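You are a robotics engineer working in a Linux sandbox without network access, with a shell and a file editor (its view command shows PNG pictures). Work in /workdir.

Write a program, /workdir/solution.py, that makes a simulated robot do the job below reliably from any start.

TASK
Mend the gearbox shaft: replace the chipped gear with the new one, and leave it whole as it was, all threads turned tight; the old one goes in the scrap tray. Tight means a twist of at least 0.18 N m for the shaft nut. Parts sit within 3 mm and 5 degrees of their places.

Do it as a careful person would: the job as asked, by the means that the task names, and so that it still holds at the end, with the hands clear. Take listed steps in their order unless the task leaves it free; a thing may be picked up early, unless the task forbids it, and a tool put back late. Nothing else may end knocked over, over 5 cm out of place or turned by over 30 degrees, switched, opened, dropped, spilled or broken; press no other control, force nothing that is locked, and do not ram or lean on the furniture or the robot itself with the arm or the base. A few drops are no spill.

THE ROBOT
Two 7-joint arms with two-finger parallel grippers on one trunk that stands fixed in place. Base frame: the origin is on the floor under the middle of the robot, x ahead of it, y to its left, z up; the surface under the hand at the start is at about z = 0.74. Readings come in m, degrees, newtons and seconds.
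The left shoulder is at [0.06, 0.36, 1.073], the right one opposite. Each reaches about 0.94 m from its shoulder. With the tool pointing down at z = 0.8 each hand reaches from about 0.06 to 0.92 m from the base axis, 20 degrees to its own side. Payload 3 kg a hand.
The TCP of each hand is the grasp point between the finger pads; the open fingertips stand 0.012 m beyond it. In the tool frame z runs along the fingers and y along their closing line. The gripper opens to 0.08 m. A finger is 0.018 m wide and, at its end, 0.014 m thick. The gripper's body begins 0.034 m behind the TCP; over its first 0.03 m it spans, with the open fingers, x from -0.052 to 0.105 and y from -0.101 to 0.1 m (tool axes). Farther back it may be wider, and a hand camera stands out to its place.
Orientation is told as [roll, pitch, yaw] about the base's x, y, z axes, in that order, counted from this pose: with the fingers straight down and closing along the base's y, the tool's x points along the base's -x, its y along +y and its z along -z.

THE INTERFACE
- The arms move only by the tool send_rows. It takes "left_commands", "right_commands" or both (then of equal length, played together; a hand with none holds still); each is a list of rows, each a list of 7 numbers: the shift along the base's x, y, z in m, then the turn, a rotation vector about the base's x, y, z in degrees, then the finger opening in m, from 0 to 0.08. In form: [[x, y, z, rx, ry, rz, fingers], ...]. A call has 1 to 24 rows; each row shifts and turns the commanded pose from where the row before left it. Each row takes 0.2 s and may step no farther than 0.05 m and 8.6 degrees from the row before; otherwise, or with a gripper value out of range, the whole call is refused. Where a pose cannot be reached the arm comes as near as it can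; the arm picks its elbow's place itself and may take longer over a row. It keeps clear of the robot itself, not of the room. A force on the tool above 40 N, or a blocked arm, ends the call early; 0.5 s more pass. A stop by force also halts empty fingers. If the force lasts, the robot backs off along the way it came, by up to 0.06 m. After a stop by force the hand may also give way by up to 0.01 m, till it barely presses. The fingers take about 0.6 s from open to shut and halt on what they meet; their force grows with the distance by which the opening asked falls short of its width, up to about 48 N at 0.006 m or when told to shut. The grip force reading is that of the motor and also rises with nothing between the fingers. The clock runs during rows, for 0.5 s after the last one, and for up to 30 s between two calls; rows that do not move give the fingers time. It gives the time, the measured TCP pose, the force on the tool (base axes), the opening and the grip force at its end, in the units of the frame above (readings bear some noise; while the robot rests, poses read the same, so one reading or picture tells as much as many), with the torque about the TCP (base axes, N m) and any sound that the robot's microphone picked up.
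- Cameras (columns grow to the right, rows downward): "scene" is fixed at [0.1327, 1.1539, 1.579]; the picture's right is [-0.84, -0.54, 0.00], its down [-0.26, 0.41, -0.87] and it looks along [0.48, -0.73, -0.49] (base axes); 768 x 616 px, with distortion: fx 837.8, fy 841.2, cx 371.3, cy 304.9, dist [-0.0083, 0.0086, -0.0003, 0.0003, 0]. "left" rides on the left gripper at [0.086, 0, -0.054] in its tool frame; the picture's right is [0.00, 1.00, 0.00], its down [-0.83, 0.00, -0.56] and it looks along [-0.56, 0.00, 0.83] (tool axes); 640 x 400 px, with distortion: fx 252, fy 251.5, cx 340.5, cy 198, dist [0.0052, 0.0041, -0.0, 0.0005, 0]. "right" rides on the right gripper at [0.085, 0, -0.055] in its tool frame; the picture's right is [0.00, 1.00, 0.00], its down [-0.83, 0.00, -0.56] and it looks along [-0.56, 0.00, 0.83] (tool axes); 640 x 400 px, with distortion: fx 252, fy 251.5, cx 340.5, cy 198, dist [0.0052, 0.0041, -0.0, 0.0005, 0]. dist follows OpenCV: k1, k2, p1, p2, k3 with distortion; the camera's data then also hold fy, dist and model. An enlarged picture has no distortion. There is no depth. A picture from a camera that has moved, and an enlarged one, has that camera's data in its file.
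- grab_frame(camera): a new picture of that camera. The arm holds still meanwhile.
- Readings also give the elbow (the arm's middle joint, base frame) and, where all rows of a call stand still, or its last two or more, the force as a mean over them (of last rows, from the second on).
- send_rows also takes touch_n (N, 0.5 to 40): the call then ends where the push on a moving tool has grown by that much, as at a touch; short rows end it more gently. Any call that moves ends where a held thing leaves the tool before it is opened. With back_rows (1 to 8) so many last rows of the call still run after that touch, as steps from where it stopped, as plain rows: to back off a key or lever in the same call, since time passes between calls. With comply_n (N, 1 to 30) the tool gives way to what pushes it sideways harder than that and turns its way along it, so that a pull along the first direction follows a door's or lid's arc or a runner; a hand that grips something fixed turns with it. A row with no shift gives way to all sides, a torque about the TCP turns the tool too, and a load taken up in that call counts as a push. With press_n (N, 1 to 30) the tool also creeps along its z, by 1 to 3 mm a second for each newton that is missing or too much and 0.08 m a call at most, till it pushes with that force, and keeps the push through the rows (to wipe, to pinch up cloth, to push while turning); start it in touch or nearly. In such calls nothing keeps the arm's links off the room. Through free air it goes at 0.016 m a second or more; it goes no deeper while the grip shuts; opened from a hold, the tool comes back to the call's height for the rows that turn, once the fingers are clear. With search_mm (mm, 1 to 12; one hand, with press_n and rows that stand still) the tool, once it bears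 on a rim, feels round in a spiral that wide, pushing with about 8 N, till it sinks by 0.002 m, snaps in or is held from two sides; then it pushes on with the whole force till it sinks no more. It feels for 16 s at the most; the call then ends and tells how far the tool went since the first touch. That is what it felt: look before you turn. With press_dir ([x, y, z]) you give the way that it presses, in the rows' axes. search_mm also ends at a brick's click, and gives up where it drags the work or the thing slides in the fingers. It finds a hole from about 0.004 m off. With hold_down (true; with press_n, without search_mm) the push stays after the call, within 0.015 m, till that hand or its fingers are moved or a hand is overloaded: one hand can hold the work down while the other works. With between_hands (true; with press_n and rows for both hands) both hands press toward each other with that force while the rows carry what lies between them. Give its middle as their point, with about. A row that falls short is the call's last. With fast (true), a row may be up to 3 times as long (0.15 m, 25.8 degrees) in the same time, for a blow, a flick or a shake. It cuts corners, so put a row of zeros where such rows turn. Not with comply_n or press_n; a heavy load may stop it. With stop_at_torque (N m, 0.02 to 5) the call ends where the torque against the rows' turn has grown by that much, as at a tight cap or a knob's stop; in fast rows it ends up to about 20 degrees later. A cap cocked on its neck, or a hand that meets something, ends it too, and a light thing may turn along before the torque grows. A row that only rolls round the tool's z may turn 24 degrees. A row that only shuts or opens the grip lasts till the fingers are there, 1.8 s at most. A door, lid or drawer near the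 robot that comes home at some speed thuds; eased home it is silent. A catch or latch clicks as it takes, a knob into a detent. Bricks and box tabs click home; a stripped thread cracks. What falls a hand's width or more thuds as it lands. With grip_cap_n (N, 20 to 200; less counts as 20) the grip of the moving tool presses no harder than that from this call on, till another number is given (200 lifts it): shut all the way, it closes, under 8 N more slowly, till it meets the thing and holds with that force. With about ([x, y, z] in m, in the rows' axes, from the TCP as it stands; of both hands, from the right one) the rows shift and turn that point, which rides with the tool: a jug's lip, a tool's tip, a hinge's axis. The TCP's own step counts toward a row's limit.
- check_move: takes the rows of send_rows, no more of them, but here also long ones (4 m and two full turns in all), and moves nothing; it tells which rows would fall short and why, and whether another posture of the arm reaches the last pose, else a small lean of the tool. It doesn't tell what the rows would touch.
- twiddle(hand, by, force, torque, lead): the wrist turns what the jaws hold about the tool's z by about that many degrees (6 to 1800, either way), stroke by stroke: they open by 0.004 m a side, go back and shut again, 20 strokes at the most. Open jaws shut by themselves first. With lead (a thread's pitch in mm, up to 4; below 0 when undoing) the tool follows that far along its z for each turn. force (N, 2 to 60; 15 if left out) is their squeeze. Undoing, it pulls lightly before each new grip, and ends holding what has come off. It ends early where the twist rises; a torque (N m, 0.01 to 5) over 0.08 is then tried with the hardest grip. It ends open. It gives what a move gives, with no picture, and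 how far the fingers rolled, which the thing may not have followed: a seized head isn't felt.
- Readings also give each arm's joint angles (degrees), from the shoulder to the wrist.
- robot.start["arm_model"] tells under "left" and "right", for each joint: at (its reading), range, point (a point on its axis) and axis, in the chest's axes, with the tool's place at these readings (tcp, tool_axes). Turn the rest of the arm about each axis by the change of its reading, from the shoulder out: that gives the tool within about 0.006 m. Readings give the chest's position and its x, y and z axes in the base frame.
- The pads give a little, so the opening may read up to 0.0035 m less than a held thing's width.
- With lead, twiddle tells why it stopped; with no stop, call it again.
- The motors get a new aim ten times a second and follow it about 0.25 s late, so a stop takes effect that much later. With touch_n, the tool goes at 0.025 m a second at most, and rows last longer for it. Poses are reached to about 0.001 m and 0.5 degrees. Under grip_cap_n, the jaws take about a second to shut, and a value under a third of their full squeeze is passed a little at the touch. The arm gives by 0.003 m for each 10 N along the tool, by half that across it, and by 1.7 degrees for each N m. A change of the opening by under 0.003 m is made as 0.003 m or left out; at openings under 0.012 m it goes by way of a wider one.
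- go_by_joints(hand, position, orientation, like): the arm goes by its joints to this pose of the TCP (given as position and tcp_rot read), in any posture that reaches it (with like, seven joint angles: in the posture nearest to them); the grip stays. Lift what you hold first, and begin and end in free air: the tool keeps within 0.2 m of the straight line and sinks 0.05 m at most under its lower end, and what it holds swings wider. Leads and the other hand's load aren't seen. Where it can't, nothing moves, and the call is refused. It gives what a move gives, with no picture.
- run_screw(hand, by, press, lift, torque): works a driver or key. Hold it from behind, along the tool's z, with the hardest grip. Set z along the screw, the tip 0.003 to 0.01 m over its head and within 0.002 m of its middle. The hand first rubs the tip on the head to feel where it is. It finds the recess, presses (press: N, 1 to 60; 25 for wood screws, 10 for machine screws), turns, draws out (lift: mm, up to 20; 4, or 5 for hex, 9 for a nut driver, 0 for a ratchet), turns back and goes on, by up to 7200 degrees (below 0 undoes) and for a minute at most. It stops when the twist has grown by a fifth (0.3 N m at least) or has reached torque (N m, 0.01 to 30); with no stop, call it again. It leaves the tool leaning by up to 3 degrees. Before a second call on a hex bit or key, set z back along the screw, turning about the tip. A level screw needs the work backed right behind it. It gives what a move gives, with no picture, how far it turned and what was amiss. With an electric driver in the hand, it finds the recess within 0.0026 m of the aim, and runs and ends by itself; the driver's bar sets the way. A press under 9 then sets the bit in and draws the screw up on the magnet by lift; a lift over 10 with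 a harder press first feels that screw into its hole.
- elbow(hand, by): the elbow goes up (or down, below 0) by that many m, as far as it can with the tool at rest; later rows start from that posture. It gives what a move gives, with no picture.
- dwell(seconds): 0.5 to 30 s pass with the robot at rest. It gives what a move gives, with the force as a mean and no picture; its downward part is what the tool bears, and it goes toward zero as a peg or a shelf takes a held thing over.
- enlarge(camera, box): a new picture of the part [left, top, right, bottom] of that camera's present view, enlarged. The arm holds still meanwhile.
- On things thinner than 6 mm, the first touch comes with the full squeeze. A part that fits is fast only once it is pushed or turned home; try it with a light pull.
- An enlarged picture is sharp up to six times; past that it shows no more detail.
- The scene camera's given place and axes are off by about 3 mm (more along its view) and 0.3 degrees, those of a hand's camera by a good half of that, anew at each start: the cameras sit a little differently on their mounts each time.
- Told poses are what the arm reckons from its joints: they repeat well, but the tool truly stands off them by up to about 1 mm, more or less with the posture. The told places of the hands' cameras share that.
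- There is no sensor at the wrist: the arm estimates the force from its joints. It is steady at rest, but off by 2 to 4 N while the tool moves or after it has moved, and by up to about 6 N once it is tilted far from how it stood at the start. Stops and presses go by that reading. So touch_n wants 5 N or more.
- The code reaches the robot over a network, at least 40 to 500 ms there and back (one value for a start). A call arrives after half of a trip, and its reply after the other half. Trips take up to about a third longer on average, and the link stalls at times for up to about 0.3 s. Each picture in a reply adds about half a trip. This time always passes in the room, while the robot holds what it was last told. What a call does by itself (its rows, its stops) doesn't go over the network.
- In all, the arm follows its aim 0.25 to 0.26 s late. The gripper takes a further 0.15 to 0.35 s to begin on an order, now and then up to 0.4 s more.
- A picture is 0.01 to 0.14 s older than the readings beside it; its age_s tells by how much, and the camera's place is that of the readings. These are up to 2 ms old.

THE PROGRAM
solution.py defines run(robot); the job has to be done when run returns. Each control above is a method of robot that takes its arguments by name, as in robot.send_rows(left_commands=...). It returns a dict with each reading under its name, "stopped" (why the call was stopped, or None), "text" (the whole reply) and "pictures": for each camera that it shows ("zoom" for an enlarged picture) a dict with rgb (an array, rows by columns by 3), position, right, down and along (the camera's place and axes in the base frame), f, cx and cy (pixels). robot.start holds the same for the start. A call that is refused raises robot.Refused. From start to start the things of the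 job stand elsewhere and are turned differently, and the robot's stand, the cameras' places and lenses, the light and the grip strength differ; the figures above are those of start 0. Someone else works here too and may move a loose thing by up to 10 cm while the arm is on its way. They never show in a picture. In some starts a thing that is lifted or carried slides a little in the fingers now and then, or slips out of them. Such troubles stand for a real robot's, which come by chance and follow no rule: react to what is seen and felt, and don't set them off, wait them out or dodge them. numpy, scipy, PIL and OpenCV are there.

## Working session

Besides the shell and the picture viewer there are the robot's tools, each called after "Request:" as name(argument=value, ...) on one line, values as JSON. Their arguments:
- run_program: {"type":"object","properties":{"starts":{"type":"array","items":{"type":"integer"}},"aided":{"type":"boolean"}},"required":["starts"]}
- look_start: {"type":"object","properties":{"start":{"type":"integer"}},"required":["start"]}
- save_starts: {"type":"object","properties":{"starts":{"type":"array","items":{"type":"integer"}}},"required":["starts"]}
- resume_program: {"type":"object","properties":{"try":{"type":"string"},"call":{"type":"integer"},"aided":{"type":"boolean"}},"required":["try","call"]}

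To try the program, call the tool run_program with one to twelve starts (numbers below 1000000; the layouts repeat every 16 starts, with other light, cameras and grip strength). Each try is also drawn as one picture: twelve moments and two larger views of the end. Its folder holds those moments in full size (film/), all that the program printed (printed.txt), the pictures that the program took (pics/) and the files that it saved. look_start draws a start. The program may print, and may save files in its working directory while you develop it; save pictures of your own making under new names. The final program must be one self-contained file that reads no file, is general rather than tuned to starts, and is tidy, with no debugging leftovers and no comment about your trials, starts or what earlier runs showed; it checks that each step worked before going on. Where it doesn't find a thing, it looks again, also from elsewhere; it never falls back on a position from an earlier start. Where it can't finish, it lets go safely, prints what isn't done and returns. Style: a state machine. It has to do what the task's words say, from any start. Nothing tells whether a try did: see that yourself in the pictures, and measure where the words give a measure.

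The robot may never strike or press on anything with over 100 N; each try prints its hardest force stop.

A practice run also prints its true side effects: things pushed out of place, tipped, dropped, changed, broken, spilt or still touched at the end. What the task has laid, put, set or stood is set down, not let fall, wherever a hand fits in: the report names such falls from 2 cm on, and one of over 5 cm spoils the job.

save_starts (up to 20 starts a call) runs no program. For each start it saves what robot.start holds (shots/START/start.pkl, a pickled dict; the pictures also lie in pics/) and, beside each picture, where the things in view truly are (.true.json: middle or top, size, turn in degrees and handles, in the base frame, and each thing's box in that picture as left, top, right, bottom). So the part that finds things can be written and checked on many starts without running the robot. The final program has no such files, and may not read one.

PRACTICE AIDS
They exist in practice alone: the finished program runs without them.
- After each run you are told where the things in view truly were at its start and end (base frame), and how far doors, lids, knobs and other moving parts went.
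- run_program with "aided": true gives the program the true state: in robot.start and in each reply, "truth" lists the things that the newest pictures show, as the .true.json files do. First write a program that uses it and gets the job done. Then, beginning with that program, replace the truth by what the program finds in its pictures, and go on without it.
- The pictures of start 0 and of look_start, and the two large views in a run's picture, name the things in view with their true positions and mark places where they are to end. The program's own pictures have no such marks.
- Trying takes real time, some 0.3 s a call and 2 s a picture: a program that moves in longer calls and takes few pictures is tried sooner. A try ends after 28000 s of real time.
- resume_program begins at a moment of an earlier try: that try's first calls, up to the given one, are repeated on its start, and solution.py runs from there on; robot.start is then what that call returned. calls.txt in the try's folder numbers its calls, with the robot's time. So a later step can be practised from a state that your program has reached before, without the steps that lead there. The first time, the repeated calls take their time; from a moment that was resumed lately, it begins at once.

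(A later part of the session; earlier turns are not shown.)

View /workdir/v/scenes0.png

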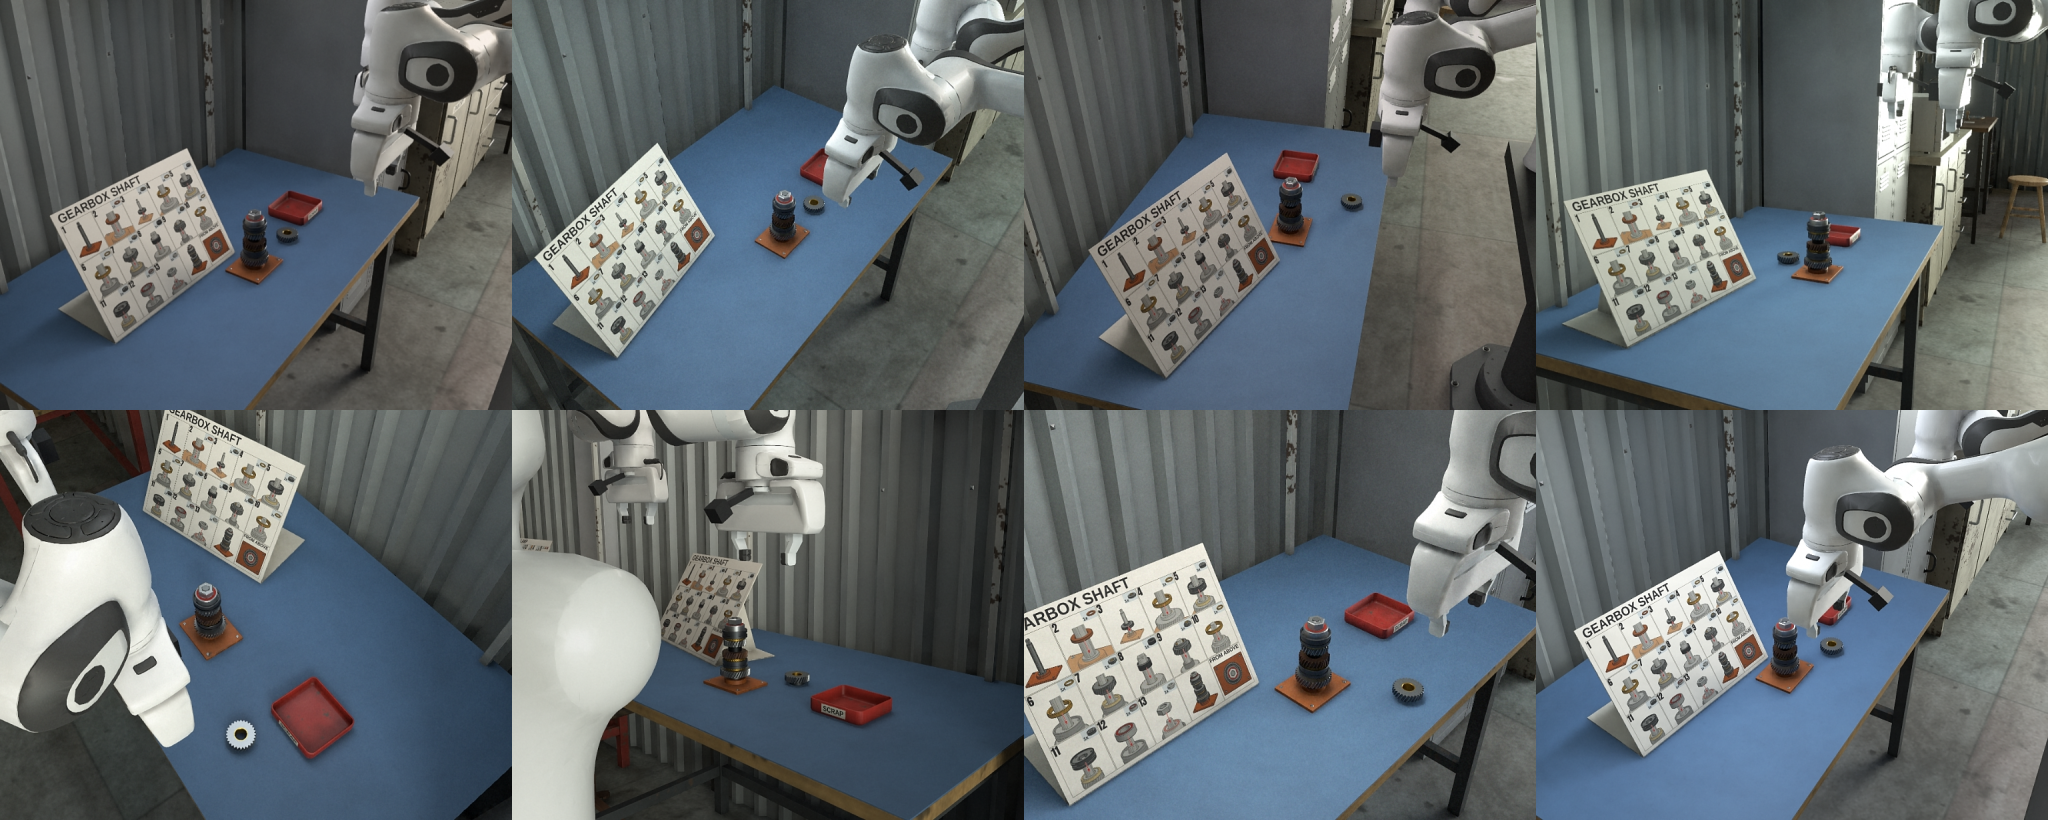

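View /workdir/v/scenes1.png

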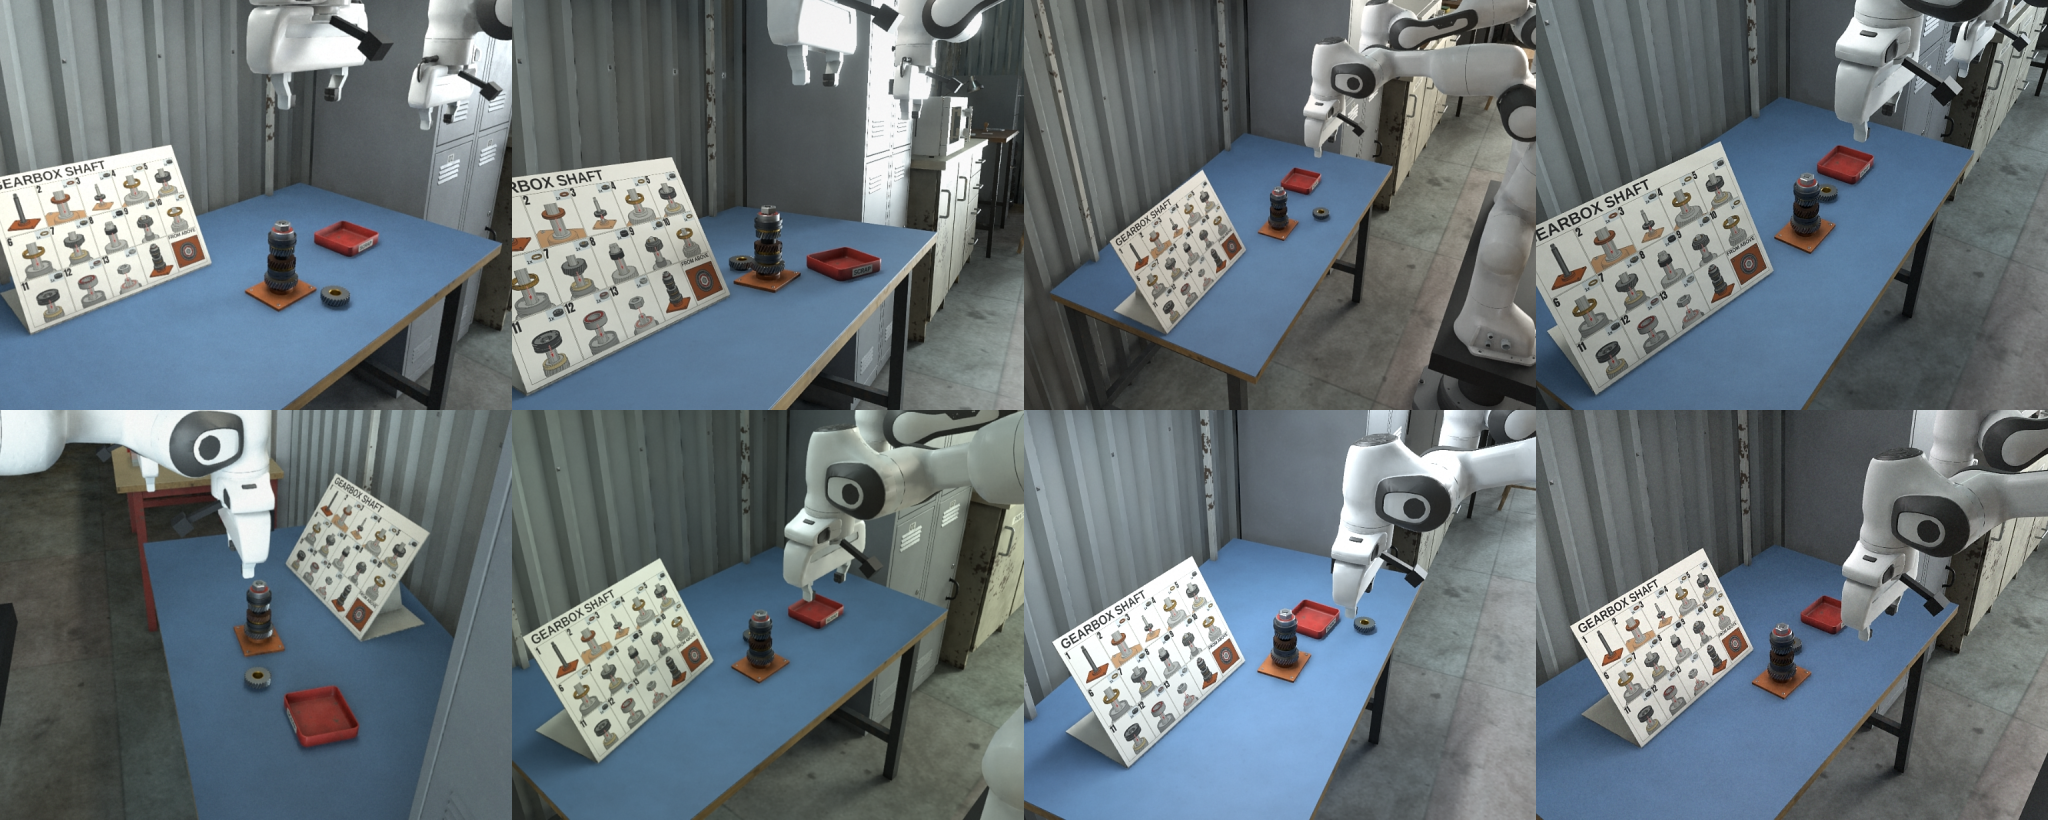

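```bash
cd /workdir; cat > solution.py <<'E'
import numpy as np, cv2
def run(robot):
    print(dir(robot))
    def z(cam,box,n):
        r=robot.enlarge(camera=cam,box=box)
        p=r['pictures']['zoom']
        print(n,{k:(v if k!='rgb' else v.shape) for k,v in p.items()}, list(r['pictures']))
        print(r['text'])
    z('scene',[0,200,170,370],'a')
    z('scene',[150,200,320,370],'b')
    z('scene',[0,340,170,510],'c')
    z('scene',[150,300,320,470],'d')
    z('scene',[355,320,495,470],'e')
    z('scene',[470,415,540,475],'f')
E
```

```text
(no output)
```

Request:
run_program(starts=[8], aided=true)

```text
start 8: the program ran to its end; ended at 1 s after 6 calls; force stops 0; side effects: none; picture: runs/002_start8/film.png
truly, at the start (base frame, m): large gear middle [0.77, 0.17, 0.778], turned -90.0 degrees; brass synchro ring middle [0.77, 0.17, 0.785], turned -90.0 degrees; synchro hub middle [0.77, 0.17, 0.795], turned -90.0 degrees; brass synchro ring middle [0.77, 0.17, 0.805], turned -90.0 degrees; new gear middle [0.667, 0.117, 0.751], turned -2.0 degrees; black spacer middle [0.77, 0.17, 0.831], turned -90.0 degrees; small gear middle [0.77, 0.17, 0.849], turned -90.0 degrees; brass synchro ring middle [0.77, 0.17, 0.856], turned -90.0 degrees; synchro hub middle [0.77, 0.17, 0.866], turned -90.0 degrees; ball bearing middle [0.77, 0.17, 0.88], turned -90.0 degrees; shaft nut middle [0.77, 0.17, 0.895], turned -90.0 degrees; chipped gear middle [0.77, 0.17, 0.813], turned -90.0 degrees; scrap tray top [0.82, -0.13, 0.744], turned -90.0 degrees; scrap tray middle [0.82, -0.13, 0.755], turned -90.0 degrees
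truly, at the end (base frame, m): large gear middle [0.77, 0.17, 0.778], turned -90.0 degrees; brass synchro ring middle [0.77, 0.17, 0.785], turned -90.0 degrees; synchro hub middle [0.77, 0.17, 0.795], turned -90.0 degrees; brass synchro ring middle [0.77, 0.17, 0.805], turned -90.0 degrees; new gear middle [0.667, 0.117, 0.751], turned -2.0 degrees; black spacer middle [0.77, 0.17, 0.831], turned -90.0 degrees; small gear middle [0.77, 0.17, 0.849], turned -90.0 degrees; brass synchro ring middle [0.77, 0.17, 0.856], turned -90.0 degrees; synchro hub middle [0.77, 0.17, 0.866], turned -90.0 degrees; ball bearing middle [0.77, 0.17, 0.88], turned -90.0 degrees; shaft nut middle [0.77, 0.17, 0.895], turned -90.0 degrees; chipped gear middle [0.77, 0.17, 0.813], turned -90.0 degrees; scrap tray top [0.82, -0.13, 0.744], turned -90.0 degrees; scrap tray middle [0.82, -0.13, 0.755], turned -90.0 degrees
['Refused', '__class__', '__copy__', '__deepcopy__', '__delattr__', '__dict__', '__dir__', '__doc__', '__eq__', '__firstlineno__', '__format__', '__ge__', '__getattr__', '__getattribute__', '__getstate__', '__gt__', '__hash__', '__init__', '__init_subclass__', '__le__', '__lt__', '__module__', '__ne__', '__new__', '__reduce__', '__reduce_ex__', '__repr__', '__setattr__', '__sizeof__', '__static_attributes__', '__str__', '__subclasshook__', '__weakref__', '_answer', '_n', 'start']
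a {'position': array([0.1587, 0.8312, 1.2839]), 'right': array([-0.6821, -0.7313,  0.    ]), 'down': array([-0.256 ,  0.2388, -0.9367]), 'along': array([ 0.685 , -0.6389, -0.3501]), 'f': 2610.6, 'cx': 1422.4, 'cy': 378.8, 'age_s': 0.047, 'rgb': (614, 768, 3)} ['zoom']
3.62 times; it has an f, cx and cy of its own
b {'position': array([0.1587, 0.8312, 1.2839]), 'right': array([-0.6821, -0.7313,  0.    ]), 'down': array([-0.256 ,  0.2388, -0.9367]), 'along': array([ 0.685 , -0.6389, -0.3501]), 'f': 2613.2, 'cx': 878.3, 'cy': 378.9, 'age_s': 0.044, 'rgb': (614, 768, 3)} ['zoom']
3.62 times; it has an f, cx and cy of its own
c {'position': array([0.1587, 0.8312, 1.2839]), 'right': array([-0.6821, -0.7313,  0.    ]), 'down': array([-0.256 ,  0.2388, -0.9367]), 'along': array([ 0.685 , -0.6389, -0.3501]), 'f': 2608.1, 'cx': 1421.5, 'cy': -126.8, 'age_s': 0.05, 'rgb': (614, 768, 3)} ['zoom']
3.62 times; it has an f, cx and cy of its own
d {'position': array([0.1587, 0.8312, 1.2839]), 'right': array([-0.6821, -0.7313,  0.    ]), 'down': array([-0.256 ,  0.2388, -0.9367]), 'along': array([ 0.685 , -0.6389, -0.3501]), 'f': 2611.9, 'cx': 878.2, 'cy': 17.7, 'age_s': 0.023, 'rgb': (614, 768, 3)} ['zoom']
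3.62 times; it has an f, cx and cy of its own
e {'position': array([0.1587, 0.8312, 1.2839]), 'right': array([-0.6821, -0.7313,  0.    ]), 'down': array([-0.256 ,  0.2388, -0.9367]), 'along': array([ 0.685 , -0.6389, -0.3501]), 'f': 2961.3, 'cx': 163.3, 'cy': -61.8, 'age_s': 0.03, 'rgb': (614, 768, 3)} ['zoom']
4.11 times; it has an f, cx and cy of its own
f {'position': array([0.1587, 0.8312, 1.2839]), 'right': array([-0.6821, -0.7313,  0.    ]), 'down': array([-0.256 ,  0.2388, -0.9367]), 'along': array([ 0.685 , -0.6389, -0.3501]), 'f': 7399.2, 'cx': -989.1, 'cy': -1126.2, 'age_s': 0.037, 'rgb': (614, 768, 3)} ['zoom']
10.26 times; it has an f, cx and cy of its own
```

```bash
cd /workdir; ls -R runs/002_start8; cat runs/002_start8/calls.txt; python3 -c "
import cv2,glob,numpy as np
f=sorted(glob.glob('runs/002_start8/pics/*zoom*.png'))
im=[cv2.imread(x) for x in f]
cv2.imwrite('v/a.png',np.vstack([np.hstack(im[:2]),np.hstack(im[2:4])]))
cv2.imwrite('v/b.png',np.hstack(im[4:6]))
"
```

```text
runs/002_start8:
calls.txt
film
film.png
pics
printed.txt
solution.py

runs/002_start8/film:
00_0s.png
01_0s.png
02_0s.png
03_0s.png
04_0s.png
05_0s.png
06_1s.png
07_1s.png
08_1s.png
09_1s.png
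10_1s.png
11_1s.png

runs/002_start8/pics:
000_left.json
000_left.png
000_right.json
000_right.png
000_scene.json
000_scene.png
001_zoom.json
001_zoom.png
002_zoom.json
002_zoom.png
003_zoom.json
003_zoom.png
004_zoom.json
004_zoom.png
005_zoom.json
005_zoom.png
006_zoom.json
006_zoom.png
1 0.1 s enlarge
2 0.3 s enlarge
3 0.6 s enlarge
4 0.8 s enlarge
5 1.1 s enlarge
6 1.3 s enlarge
```

View /workdir/v/a.png

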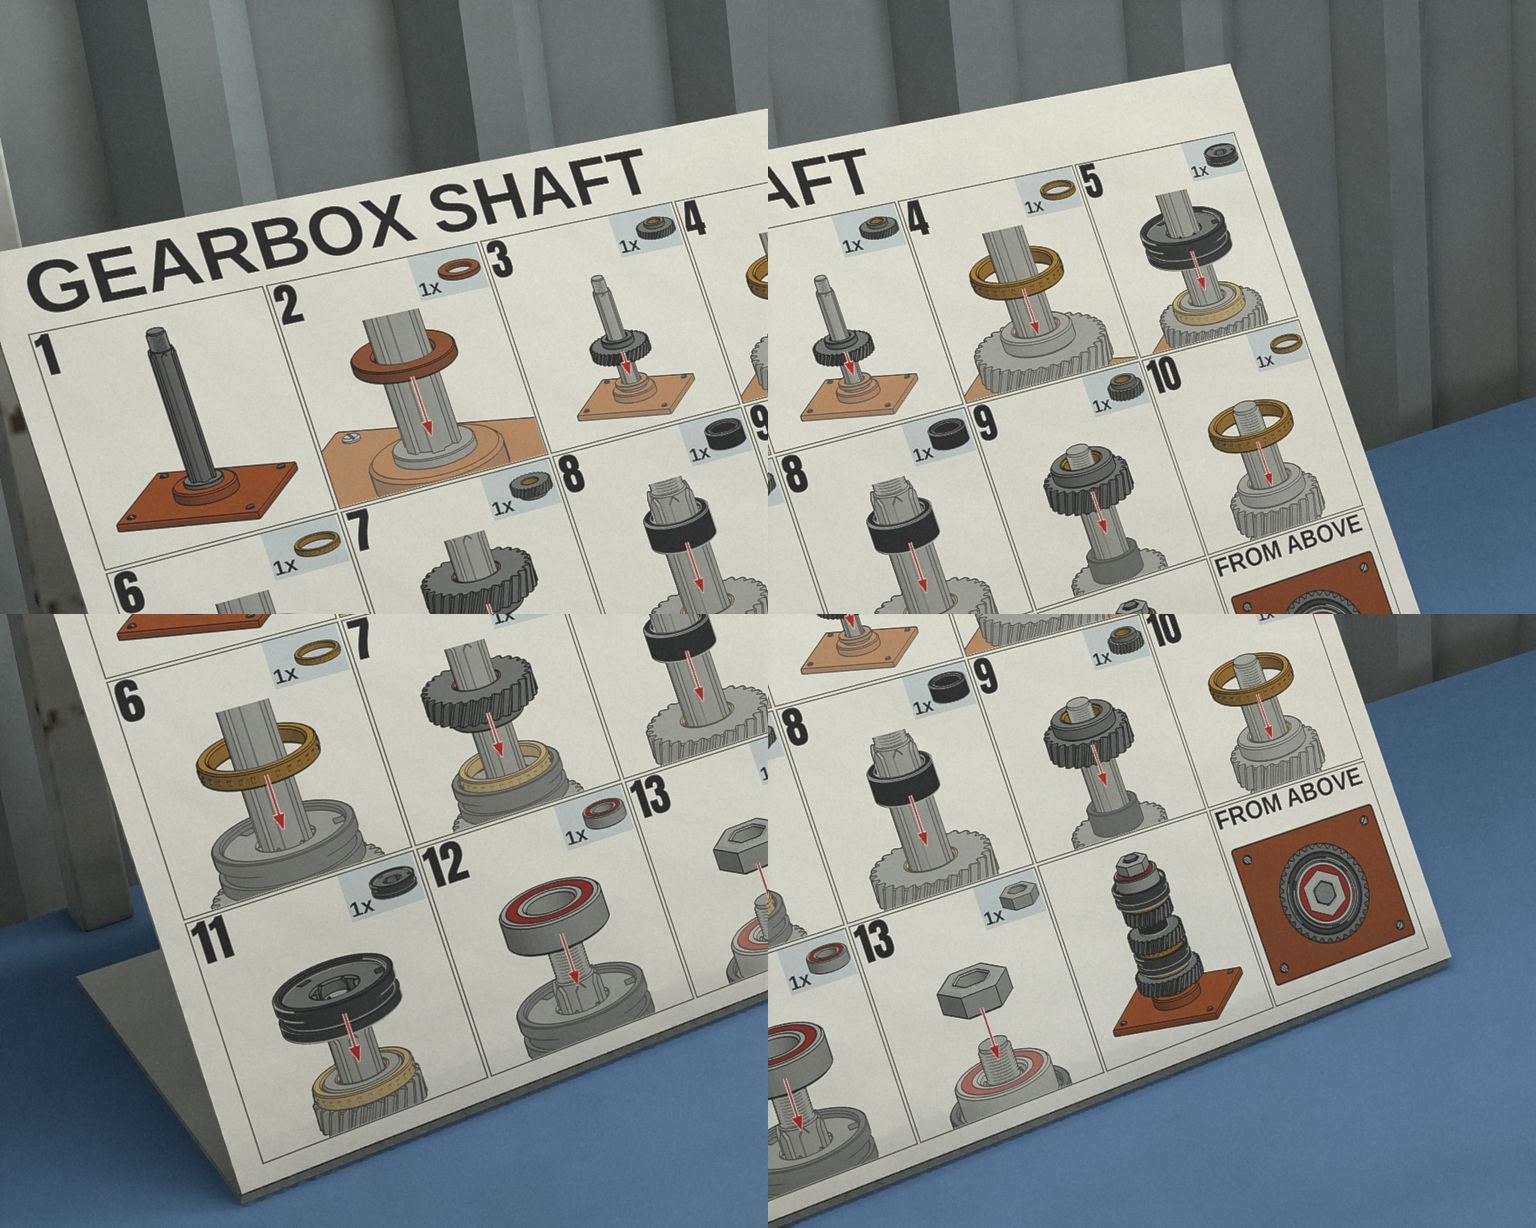

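View /workdir/v/b.png

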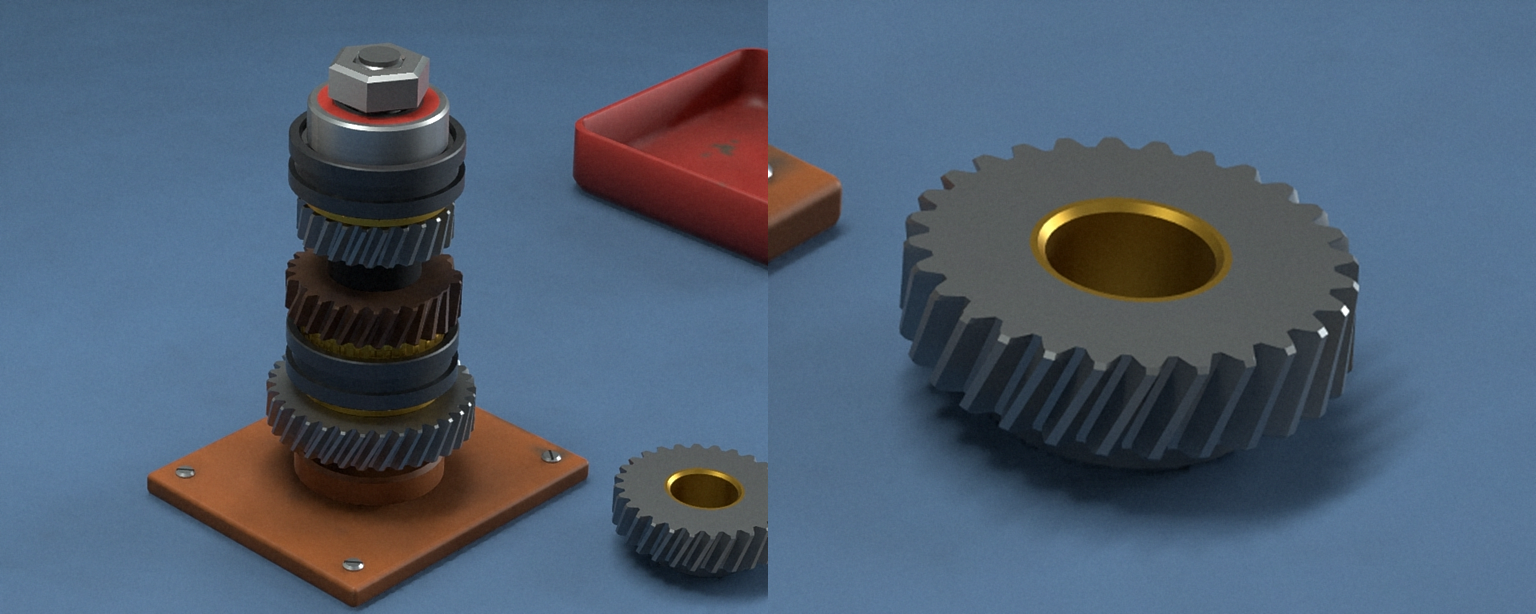

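```bash
cd /workdir; mkdir -p dev; cat > dev/kin.py <<'E'
import numpy as np, pickle
from scipy.spatial.transform import Rotation as Ro
from scipy.optimize import least_squares
R0=np.diag([-1.,1,-1])
def rot(a,deg): 
    a=np.asarray(a,float); return Ro.from_rotvec(a/np.linalg.norm(a)*np.radians(deg)).as_matrix()
class Kin:
    def __init__(s,st,h):
        m=st['arm_model'][h]; c=np.array(st['chest position'])
        s.at=np.array(m['at']); s.rng=np.array(m['range']); s.pt=np.array(m['point'])+c; s.ax=np.array(m['axis']); s.tcp=np.array(m['tcp'])+c; s.R=np.array(m['tool_axes']).T
    def fk(s,q,full=False):
        R=np.eye(3);t=np.zeros(3);P=[];A=[]
        for i in range(7):
            P.append(R@s.pt[i]+t);A.append(R@s.ax[i])
            r=rot(s.ax[i],q[i]-s.at[i]); t=t+R@(s.pt[i]-r@s.pt[i]); R=R@r
        if full: return R@s.tcp+t,R@s.R,np.array(P),np.array(A)
        return R@s.tcp+t,R@s.R
    def ik(s,p,R,q0,w=1e-4):
        q0=np.array(q0,float)
        def f(q):
            a,b=s.fk(q); return np.r_[a-p,0.2*Ro.from_matrix(b@R.T).as_rotvec(),w*np.radians(q-q0)*10]
        r=least_squares(f,np.clip(q0,s.rng[:,0]+1,s.rng[:,1]-1),bounds=s.rng.T)
        return r.x,np.linalg.norm(r.fun[:6])
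def side(az,tilt):
    return rot([0,0,1],az)@rot([0,1,0],-tilt)@rot([0,0,1],180)@R0
if __name__=='__main__':
    np.set_printoptions(precision=3,suppress=True,linewidth=200)
    st=pickle.load(open('shots/0/start.pkl','rb'))
    k=Kin(st,'left')
    print(side(0,58))
    for p in [[.77,.17,.895],[.82,.12,.895],[.77,.17,.817],[.77,.17,.93],[.62,.2,.755],[.62,.35,.755],[.88,.073,.755],[.8,-.105,.76]]:
        az0=np.degrees(np.arctan2(p[1]-.36,p[0]-.06))
        for tilt in [0,45,58,70]:
          for d in [0,-30]:
            q,e=k.ik(np.array(p),side(az0+d,tilt),[10,30,0,90,0,120,-165])
            q2,e2=k.ik(np.array(p),side(az0+d,tilt),[10,30,0,90,0,20,-165])
            if e2<e+1e-4:q,e=q2,e2
            print(p,tilt,d,q.round(0),round(e,4),k.fk(q,True)[2][[3,4]].ravel())
E
python3 dev/kin.py
```

```text
[[ 0.53  -0.     0.848]
 [-0.    -1.     0.   ]
 [ 0.848 -0.    -0.53 ]]
[0.77, 0.17, 0.895] 0 0 [  12.   44.    4.   79.   -3.   57. -179.] 0.0 [0.332 0.295 1.241 0.686 0.195 1.102]
[0.77, 0.17, 0.895] 0 -30 [   9.   45.    8.   79.   -7.   57. -207.] 0.0 [0.335 0.305 1.24  0.687 0.198 1.102]
[0.77, 0.17, 0.895] 45 0 [  16.   39.   -2.  111.   -7.  -15. -173.] 0.0 [0.312 0.291 1.269 0.572 0.234 0.98 ]
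[0.77, 0.17, 0.895] 45 -30 [ -31.   52.   46.  107.  -25.    0. -208.] 0.0 [0.335 0.453 1.223 0.599 0.283 0.986]
[0.77, 0.17, 0.895] 58 0 [  15.   44.   -0.  112.   -0.  -33. -180.] 0.0009 [0.328 0.288 1.245 0.556 0.228 0.931]
[0.77, 0.17, 0.895] 58 -30 [  -8.   53.   10.   89.  -82.  -33. -136.] 0.0001 [0.361 0.386 1.198 0.666 0.361 0.951]
[0.77, 0.17, 0.895] 70 0 [  15.   45.    0.  109.   -0.  -33. -180.] 0.0401 [0.331 0.288 1.24  0.566 0.225 0.933]
[0.77, 0.17, 0.895] 70 -30 [ -25.   63.   33.   96.  -66.  -33. -171.] 0.0 [0.362 0.451 1.157 0.622 0.339 0.884]
[0.82, 0.12, 0.895] 0 0 [  16.   63.    3.   46.   -3.   72. -179.] 0.0 [0.365 0.267 1.145 0.736 0.148 1.102]
[0.82, 0.12, 0.895] 0 -30 [  15.   63.    6.   46.   -5.   72. -208.] 0.0 [0.366 0.27  1.145 0.737 0.149 1.102]
[0.82, 0.12, 0.895] 45 0 [  17.   47.   -0.   95.   -8.   -7. -173.] 0.0 [0.334 0.278 1.23  0.625 0.194 0.98 ]
[0.82, 0.12, 0.895] 45 -30 [ -22.   60.   46.   91.  -26.    8. -209.] 0.0 [0.362 0.418 1.181 0.653 0.239 0.987]
[0.82, 0.12, 0.895] 58 0 [  20.   51.   -4.   96.   -4.  -25. -174.] 0.0 [0.342 0.265 1.208 0.611 0.195 0.93 ]
[0.82, 0.12, 0.895] 58 -30 [ -29.   71.   54.   92.  -38.   -3. -209.] 0.0 [0.367 0.454 1.132 0.642 0.251 0.939]
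[0.82, 0.12, 0.895] 70 0 [  17.   55.    0.   93.   -0.  -33. -180.] 0.0191 [0.352 0.268 1.187 0.613 0.186 0.905]
[0.82, 0.12, 0.895] 70 -30 [ -10.   71.   22.   64.  -89.  -33. -135.] 0.0001 [0.384 0.384 1.102 0.72  0.321 0.907]
[0.77, 0.17, 0.817] 0 0 [  12.   52.    3.   78.   -3.   50. -178.] 0.0 [0.351 0.291 1.205 0.686 0.195 1.024]
[0.77, 0.17, 0.817] 0 -30 [   9.   52.    8.   78.   -8.   51. -206.] 0.0 [0.353 0.302 1.204 0.687 0.199 1.024]
[0.77, 0.17, 0.817] 45 0 [  17.   49.   -3.  106.   -6.  -21. -173.] 0.0 [0.342 0.28  1.217 0.572 0.234 0.902]
[0.77, 0.17, 0.817] 45 -30 [ -26.   61.   40.  102.  -32.   -5. -205.] 0.0 [0.358 0.449 1.171 0.6   0.286 0.907]
[0.77, 0.17, 0.817] 58 0 [  15.   53.   -0.  105.   -0.  -33. -180.] 0.0134 [0.353 0.282 1.195 0.562 0.226 0.868]
[0.77, 0.17, 0.817] 58 -30 [  -9.   63.   12.   86.  -74.  -33. -149.] 0.0 [0.377 0.392 1.143 0.65  0.354 0.863]
[0.77, 0.17, 0.817] 70 0 [  15.   55.    0.  102.   -0.  -33. -180.] 0.0524 [0.356 0.282 1.187 0.574 0.222 0.866]
[0.77, 0.17, 0.817] 70 -30 [ -25.   75.   34.   89.  -67.  -33. -178.] 0.0 [0.372 0.454 1.089 0.614 0.331 0.805]
[0.77, 0.17, 0.93] 0 0 [  12.   42.    4.   78.   -3.   61. -179.] 0.0 [0.325 0.297 1.254 0.686 0.195 1.137]
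[0.77, 0.17, 0.93] 0 -30 [   9.   42.    8.   78.   -6.   61. -207.] 0.0 [0.327 0.305 1.253 0.686 0.197 1.137]
[0.77, 0.17, 0.93] 45 0 [  15.   34.   -2.  112.   -8.  -11. -173.] 0.0 [0.297 0.298 1.288 0.572 0.235 1.015]
[0.77, 0.17, 0.93] 45 -30 [ -33.   48.   49.  108.  -22.    3. -209.] 0.0 [0.322 0.454 1.243 0.598 0.282 1.022]
[0.77, 0.17, 0.93] 58 0 [  18.   39.   -4.  114.   -3.  -31. -176.] 0.0 [0.312 0.286 1.267 0.557 0.234 0.965]
[0.77, 0.17, 0.93] 58 -30 [  -7.   49.    9.   88.  -88.  -33. -128.] 0.0001 [0.352 0.383 1.217 0.675 0.364 0.994]
[0.77, 0.17, 0.93] 70 0 [  15.   40.    0.  112.   -0.  -33. -180.] 0.0335 [0.318 0.291 1.26  0.563 0.225 0.96 ]
[0.77, 0.17, 0.93] 70 -30 [ -24.   57.   32.   97.  -68.  -33. -165.] 0.0 [0.355 0.446 1.184 0.628 0.344 0.921]
[0.62, 0.2, 0.755] 0 0 [  11.   37.    4.  118.   -6.   25. -176.] 0.0 [0.311 0.303 1.274 0.537 0.23  0.962]
[0.62, 0.2, 0.755] 0 -30 [   5.   38.   10.  117.  -14.   26. -201.] 0.0 [0.316 0.322 1.273 0.54  0.238 0.962]
[0.62, 0.2, 0.755] 45 0 [  16.   44.    0.  131.   -0.  -33. -180.] 0.0262 [0.327 0.284 1.244 0.438 0.252 0.869]
[0.62, 0.2, 0.755] 45 -30 [ -15.   51.   17.  126.  -43.  -33. -190.] 0.0 [0.352 0.415 1.209 0.465 0.338 0.84 ]
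[0.62, 0.2, 0.755] 58 0 [  16.   44.    0.  130.   -0.  -33. -180.] 0.0691 [0.328 0.284 1.244 0.447 0.25  0.871]
[0.62, 0.2, 0.755] 58 -30 [ -37.   66.   35.  125.  -46.  -33. -209.] 0.0117 [0.341 0.513 1.139 0.449 0.335 0.805]
[0.62, 0.2, 0.755] 70 0 [ 94.  99. -58. 129.  17. -33. -99.] 0.0813 [0.109 0.05  0.981 0.419 0.235 0.827]
[0.62, 0.2, 0.755] 70 -30 [ -48.   83.   41.  118.  -65.  -33. -209.] 0.0182 [0.314 0.564 1.051 0.45  0.346 0.755]
[0.62, 0.35, 0.755] 0 0 [  -0.   35.    1.  123.   -1.   23. -179.] 0.0 [0.308 0.359 1.285 0.532 0.353 0.962]
[0.62, 0.35, 0.755] 0 -30 [  -7.   35.    7.  122.  -10.   23. -203.] 0.0 [0.308 0.379 1.284 0.533 0.362 0.962]
[0.62, 0.35, 0.755] 45 0 [   1.   42.   -0.  135.   -0.  -33. -180.] 0.0324 [0.331 0.355 1.255 0.436 0.353 0.876]
[0.62, 0.35, 0.755] 45 -30 [ -37.   52.   24.  132.  -35.  -33. -203.] 0.0 [0.314 0.512 1.21  0.428 0.426 0.844]
[0.62, 0.35, 0.755] 58 0 [   1.   41.    0.  134.   -0.  -33. -180.] 0.0752 [0.331 0.356 1.255 0.444 0.353 0.879]
[0.62, 0.35, 0.755] 58 -30 [ -54.   65.   35.  128.  -48.  -33. -209.] 0.0167 [0.282 0.589 1.143 0.423 0.442 0.808]
[0.62, 0.35, 0.755] 70 0 [ 83.  99. -56. 133.  19. -33. -98.] 0.0837 [0.165 0.066 0.978 0.415 0.328 0.827]
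[0.62, 0.35, 0.755] 70 -30 [ -66.   82.   40.  121.  -68.  -33. -209.] 0.0223 [0.239 0.632 1.052 0.421 0.452 0.754]
[0.88, 0.073, 0.755] 0 0 [  19.   85.    0.   27.    0.   59. -180.] 0.0515 [0.364 0.254 1.018 0.729 0.126 0.951]
[0.88, 0.073, 0.755] 0 -30 [  18.   85.    4.   27.   -5.   59. -209.] 0.0515 [0.364 0.254 1.018 0.73  0.127 0.951]
[0.88, 0.073, 0.755] 45 0 [  18.   80.    1.   53.   -7.    1. -175.] 0.0 [0.369 0.258 1.044 0.686 0.149 0.839]
[0.88, 0.073, 0.755] 45 -30 [ -10.   99.   66.   46.  -58.   24. -209.] 0.0045 [0.375 0.339 0.99  0.712 0.194 0.849]
[0.88, 0.073, 0.755] 58 0 [  20.   87.   -3.   49.   -5.  -14. -173.] 0.0 [0.363 0.256 1.008 0.674 0.157 0.791]
[0.88, 0.073, 0.755] 58 -30 [ -13.   99.   61.   54.  -55.    7. -209.] 0.0208 [0.374 0.359 0.984 0.688 0.195 0.814]
[0.88, 0.073, 0.755] 70 0 [  19.   99.   -0.   33.   -0.  -21. -180.] 0.0046 [0.342 0.261 0.942 0.665 0.149 0.748]
[0.88, 0.073, 0.755] 70 -30 [ -14.   99.   58.   58.  -52.   -6. -209.] 0.0417 [0.373 0.363 0.98  0.669 0.188 0.79 ]
[0.8, -0.105, 0.76] 0 0 [  32.   85.    0.   27.   -0.   58. -180.] 0.0548 [ 0.333  0.189  1.02   0.661 -0.018  0.955]
[0.8, -0.105, 0.76] 0 -30 [  31.   85.    4.   27.   -5.   58. -209.] 0.0548 [ 0.333  0.189  1.02   0.662 -0.017  0.955]
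[0.8, -0.105, 0.76] 45 0 [  30.   81.    2.   51.   -8.    3. -174.] 0.0 [0.339 0.193 1.04  0.628 0.013 0.844]
[0.8, -0.105, 0.76] 45 -30 [   4.   99.   66.   45.  -58.   25. -209.] 0.0062 [0.361 0.264 0.991 0.661 0.05  0.855]
[0.8, -0.105, 0.76] 58 0 [  32.   88.   -2.   47.   -6.  -12. -173.] 0.0 [0.332 0.193 1.004 0.618 0.022 0.796]
[0.8, -0.105, 0.76] 58 -30 [   0.   99.   62.   53.  -55.    8. -209.] 0.0219 [0.366 0.285 0.985 0.639 0.056 0.82 ]
[0.8, -0.105, 0.76] 70 0 [  32.   99.   -0.   32.   -0.  -20. -180.] 0.0064 [0.313 0.201 0.942 0.606 0.018 0.754]
[0.8, -0.105, 0.76] 70 -30 [  -0.   99.   59.   57.  -52.   -5. -209.] 0.0425 [0.366 0.29  0.981 0.619 0.054 0.795]
```

```bash
cd /workdir; cat > dev/lib.py <<'E'
import numpy as np, cv2, time
from scipy.spatial.transform import Rotation as Ro
np.set_printoptions(precision=4,suppress=True,linewidth=200)
R0=np.diag([-1.,1,-1])
Z=np.array([0,0,1.])
def rot(a,deg):
    a=np.asarray(a,float); return Ro.from_rotvec(a/np.linalg.norm(a)*np.radians(deg)).as_matrix()
def side(az,tilt):
    return rot([0,0,1],az)@rot([0,1,0],-tilt)@rot([0,0,1],180)@R0
def rpy(R): return Ro.from_matrix(R@R0.T).as_euler('xyz',degrees=True)
class Arm:
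    def __init__(s,robot,h):
        s.r=robot;s.h=h;s.take(robot.start);s.cp=s.p.copy();s.cR=s.R.copy();s.g=min(0.08,s.open) if s.gf<5 else 0.0
    def take(s,o):
        h=s.h;s.o=o;s.p=np.array(o[h+'_position']);s.R=Ro.from_euler('xyz',o[h+'_tcp_rot'],degrees=True).as_matrix()@R0
        s.f=np.array(o[h+'_ft_force']);s.t=np.array(o[h+'_wrist_torque']);s.open=o[h+'_opening'];s.gf=o[h+'_grasp_force'];s.q=np.array(o[h+'_joint angles'])
    def show(s,n=''):
        extra=[l for l in s.o['text'].split('\n') if not l.startswith(('left_','right_','chest','clock'))]
        print(f"[{s.o['clock']:.1f}] {n} p{s.p} e{((s.p-s.cp)*1000).round(1)} re{np.degrees(Ro.from_matrix(s.R@s.cR.T).as_rotvec()).round(1)} f{s.f} t{s.t} o{s.open} g{s.gf} q{s.q.round(0)} {s.o['stopped']} {extra} {list(s.o.get('pictures',{}))}")
    def sync(s): s.cp=s.p.copy();s.cR=s.R.copy()
    def rows(s,rows,n='',**k):
        o=s.r.send_rows(**{s.h+'_commands':[[float(x) for x in r] for r in rows]},**k);s.take(o)
        for r in rows:
            s.cp=s.cp+np.array(r[:3]);s.cR=Ro.from_rotvec(np.radians(r[3:6])).as_matrix()@s.cR
        s.show(n)
        if o['stopped'] or 'press_n' in k or 'comply_n' in k: s.sync()
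        return o
    def move(s,p=None,R=None,g=None,step=0.03,astep=8,hold=0,n='',**k):
        p=s.cp if p is None else np.array(p,float);R=s.cR if R is None else R
        if g is not None:s.g=g
        d=p-s.cp;w=np.degrees(Ro.from_matrix(R@s.cR.T).as_rotvec())
        N=max(1,int(np.ceil(max(np.linalg.norm(d)/step,np.linalg.norm(w)/astep))))
        rows=[[*(d/N),*(w/N),s.g]]*N+[[0]*6+[s.g]]*hold
        for i in range(0,len(rows),24):
            o=s.rows(rows[i:i+24],n,**k)
            if o['stopped']:break
        return o
    def grip(s,g,n=1,**k):
        s.g=g;return s.rows([[0]*6+[g]]*n,'grip',**k)
    def joints(s,p,R,like=None):
        k={} if like is None else dict(like=list(map(float,like)))
        o=s.r.go_by_joints(hand=s.h,position=list(map(float,p)),orientation=list(map(float,rpy(R))),**k);s.take(o);s.cp=np.array(p,float);s.cR=R;s.show('joints');return o
    def call(s,name,**k):
        o=getattr(s.r,name)(**k);s.take(o);s.show(name);return o
def proj(c,P):
    d=np.asarray(P)-c['position'];z=d@c['along']
    return np.stack([c['cx']+c['f']*(d@c['right'])/z,c['cy']+c.get('fy',c['f'])*(d@c['down'])/z],-1)
def zoom(robot,cam,c,P,rad):
    u=proj(c,P);r=rad*c['f']/((np.asarray(P)-c['position'])@c['along'])
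    return robot.enlarge(camera=cam,box=[int(u[0]-r),int(u[1]-r),int(u[0]+r),int(u[1]+r)])
def tr(o,*names):
    for t in o.get('truth',[]) if isinstance(o.get('truth'),list) else o.get('truth',{}).get('things',[]):
        if 'centre' in t and (not names or any(n in t['name'] for n in names)): print('    T',t['name'],t['centre'],t['yaw'],t['tilt'],t['foot_top_z'])
E
cat > dev/e1.py <<'E'
def run(robot):
    print(type(robot.start['truth']))
    sc=robot.start['pictures']['scene']
    a=Arm(robot,'left')
    S=np.array([.77,.17,0])
    t=time.time()
    o=a.move(a.p+[0.05,0,0]); print(o.keys()); print(o['text']); print(time.time()-t)
    a.joints(S+Z*1.0,side(0,0),[12,44,4,79,-3,57,-165]); print(time.time()-t)
    robot.grab_frame(camera='left'); print(time.time()-t)
    zoom(robot,'scene',sc,S+Z*1.03,.16)
    a.move(S+Z*0.93)
    robot.grab_frame(camera='left')
    a.move(S+Z*0.93,side(-15,50))
    a.move(hold=3)
    o=robot.grab_frame(camera='left');print(o.keys(),o['text'])
    zoom(robot,'left',o['pictures']['left'],S+Z*0.9,.04)
    zoom(robot,'scene',sc,S+Z*.95,.16)
    a.move(S+Z*0.93,side(0,0),g=0.05)
    a.move(S+Z*0.9015,touch_n=8,step=0.005)
    a.grip(0)
    a.move(hold=3)
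    zoom(robot,'scene',sc,S+Z*.9,.06)
    o=a.call('twiddle',hand='left',by=-360,lead=-2,force=30,torque=0.6);print(o['text']); print(time.time()-t)
    tr(zoom(robot,'scene',sc,S+Z*.9,.06),'nut')
E
cat dev/lib.py dev/e1.py > solution.py
```

```text
(no output)
```

Request:
run_program(starts=[8], aided=true)

```text
start 8: the program ran to its end; ended at 46 s after 18 calls; force stops 0; side effects: none; picture: runs/003_start8/film.png
truly, at the start (base frame, m): large gear middle [0.77, 0.17, 0.778], turned -90.0 degrees; brass synchro ring middle [0.77, 0.17, 0.785], turned -90.0 degrees; synchro hub middle [0.77, 0.17, 0.795], turned -90.0 degrees; brass synchro ring middle [0.77, 0.17, 0.805], turned -90.0 degrees; new gear middle [0.667, 0.117, 0.751], turned -2.0 degrees; black spacer middle [0.77, 0.17, 0.831], turned -90.0 degrees; small gear middle [0.77, 0.17, 0.849], turned -90.0 degrees; brass synchro ring middle [0.77, 0.17, 0.856], turned -90.0 degrees; synchro hub middle [0.77, 0.17, 0.866], turned -90.0 degrees; ball bearing middle [0.77, 0.17, 0.88], turned -90.0 degrees; shaft nut middle [0.77, 0.17, 0.895], turned -90.0 degrees; chipped gear middle [0.77, 0.17, 0.813], turned -90.0 degrees; scrap tray top [0.82, -0.13, 0.744], turned -90.0 degrees; scrap tray middle [0.82, -0.13, 0.755], turned -90.0 degrees
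truly, at the end (base frame, m): large gear middle [0.77, 0.17, 0.778], turned -90.0 degrees; brass synchro ring middle [0.77, 0.17, 0.785], turned -90.0 degrees; synchro hub middle [0.77, 0.17, 0.795], turned -90.0 degrees; brass synchro ring middle [0.77, 0.17, 0.805], turned -90.0 degrees; new gear middle [0.667, 0.117, 0.751], turned -2.0 degrees; black spacer middle [0.77, 0.17, 0.831], turned -90.0 degrees; small gear middle [0.77, 0.17, 0.849], turned -90.0 degrees; brass synchro ring middle [0.77, 0.17, 0.856], turned -90.0 degrees; synchro hub middle [0.77, 0.17, 0.866], turned -90.0 degrees; ball bearing middle [0.77, 0.17, 0.88], turned -90.0 degrees; shaft nut middle [0.77, 0.17, 0.896], turned -90.0 degrees; chipped gear middle [0.77, 0.17, 0.813], turned -90.0 degrees; scrap tray top [0.82, -0.13, 0.744], turned -90.0 degrees; scrap tray middle [0.82, -0.13, 0.755], turned -90.0 degrees; leaflet middle [1.07, 0.407, 0.873], turned -92.0 degrees
16 0.27 0.14] o0.08 g0.1 q[  20.   36.   -8.  113.  -14.  -19. -165.] None ["left joints allow a turn about the tool's z of: [110.0, -360.0]"] []
[11.3]  p[0.7699 0.17   0.9303] e[-0.1  0.   0.3] re[ 0.2  0.2 -0. ] f[ 2.  -2.3  2.8] t[0.2  0.36 0.17] o0.08 g0.1 q[  20.   36.   -8.  113.  -14.  -19. -165.] None ["left joints allow a turn about the tool's z of: [110.0, -360.0]"] []
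dict_keys(['stopped', 'text', 'taken', 'truth', 'pictures']) taken
[14.0]  p[0.77   0.1696 0.9305] e[ 0.  -0.4  0.5] re[ 0.2 -0.1 -0.2] f[0.4 1.9 0.3] t[-0.17  0.05 -0.06] o0.0499 g0.0 q[  12.   42.    4.   78.   -3.   61. -163.] None ["left joints allow a turn about the tool's z of: [50.0, -300.0]"] []
[15.9]  p[0.7697 0.1701 0.9016] e[-0.3  0.1  0.1] re[ 0.2 -0.1 -0.2] f[1.4 1.6 3.2] t[-0.04  0.18  0.03] o0.0499 g0.2 q[  12.   44.    4.   79.   -4.   58. -163.] None ["left joints allow a turn about the tool's z of: [50.0, -310.0]"] []
[17.7] grip p[0.7696 0.1702 0.9013] e[-0.4  0.2 -0.2] re[-0.   0.1  0.2] f[2.3 0.7 4.4] t[0.12 0.27 0.01] o0.0294 g35.4 q[  12.   44.    4.   78.   -4.   58. -163.] None ["left joints allow a turn about the tool's z of: [50.0, -310.0]"] []
[19.2]  p[0.7696 0.1702 0.9013] e[-0.4  0.2 -0.2] re[-0.   0.1  0.2] f[2.2 0.7 4.4] t[0.11 0.26 0.  ] o0.0294 g34.7 q[  12.   44.    4.   78.   -4.   58. -163.] None ["left joints allow a turn about the tool's z of: [50.0, -310.0]"] []
[45.2] twiddle p[0.7712 0.1699 0.9032] e[ 1.2 -0.1  1.7] re[   0.3   -0.5 -179.8] f[ 1.   3.3 -1.2] t[-0.32  0.26 -0.01] o0.0455 g0.1 q[ 27.  45. -16.  78.  14.  59.   8.] None ['fingers rolled: -360.0', 'strokes: 3'] []
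clock: 45.2
left_position: [0.7712, 0.1699, 0.9032]
left_tcp_rot: [-0.3, -0.2, 0.2]
left_ft_force: [1.0, 3.3, -1.2]
left_mean force: [0.95, 3.33, -1.15]
left_wrist_torque: [-0.32, 0.26, -0.01]
left_opening: 0.0455
left_grasp_force: 0.1
left_joint angles: [26.7, 45.0, -16.0, 78.0, 13.5, 58.6, 8.3]
left_elbow: [0.32, 0.2551, 1.24]
right_position: [0.6047, -0.1055, 1.0966]
right_tcp_rot: [0.0, 0.0, 0.0]
right_ft_force: [-0.2, 0.9, 1.0]
right_mean force: [-0.21, 0.9, 0.96]
right_wrist_torque: [-0.06, -0.02, -0.18]
right_opening: 0.08
right_grasp_force: 0.0
right_joint angles: [20.3, 8.3, 5.0, 104.2, -0.8, 67.6, 25.6]
right_elbow: [0.176, -0.3089, 1.3741]
chest position: [-0.0001, -0.0001, 1.0731]
chest axes: [[1.0, 0.0, 0.0], [0.0, 1.0, 0.0], [0.0, 0.0, 1.0]]
fingers rolled: -360.0
strokes: 3
33.078343629837036
    T shaft nut [0.77, 0.17, 0.896] -90.0 0 [0.89, 0.903]
```

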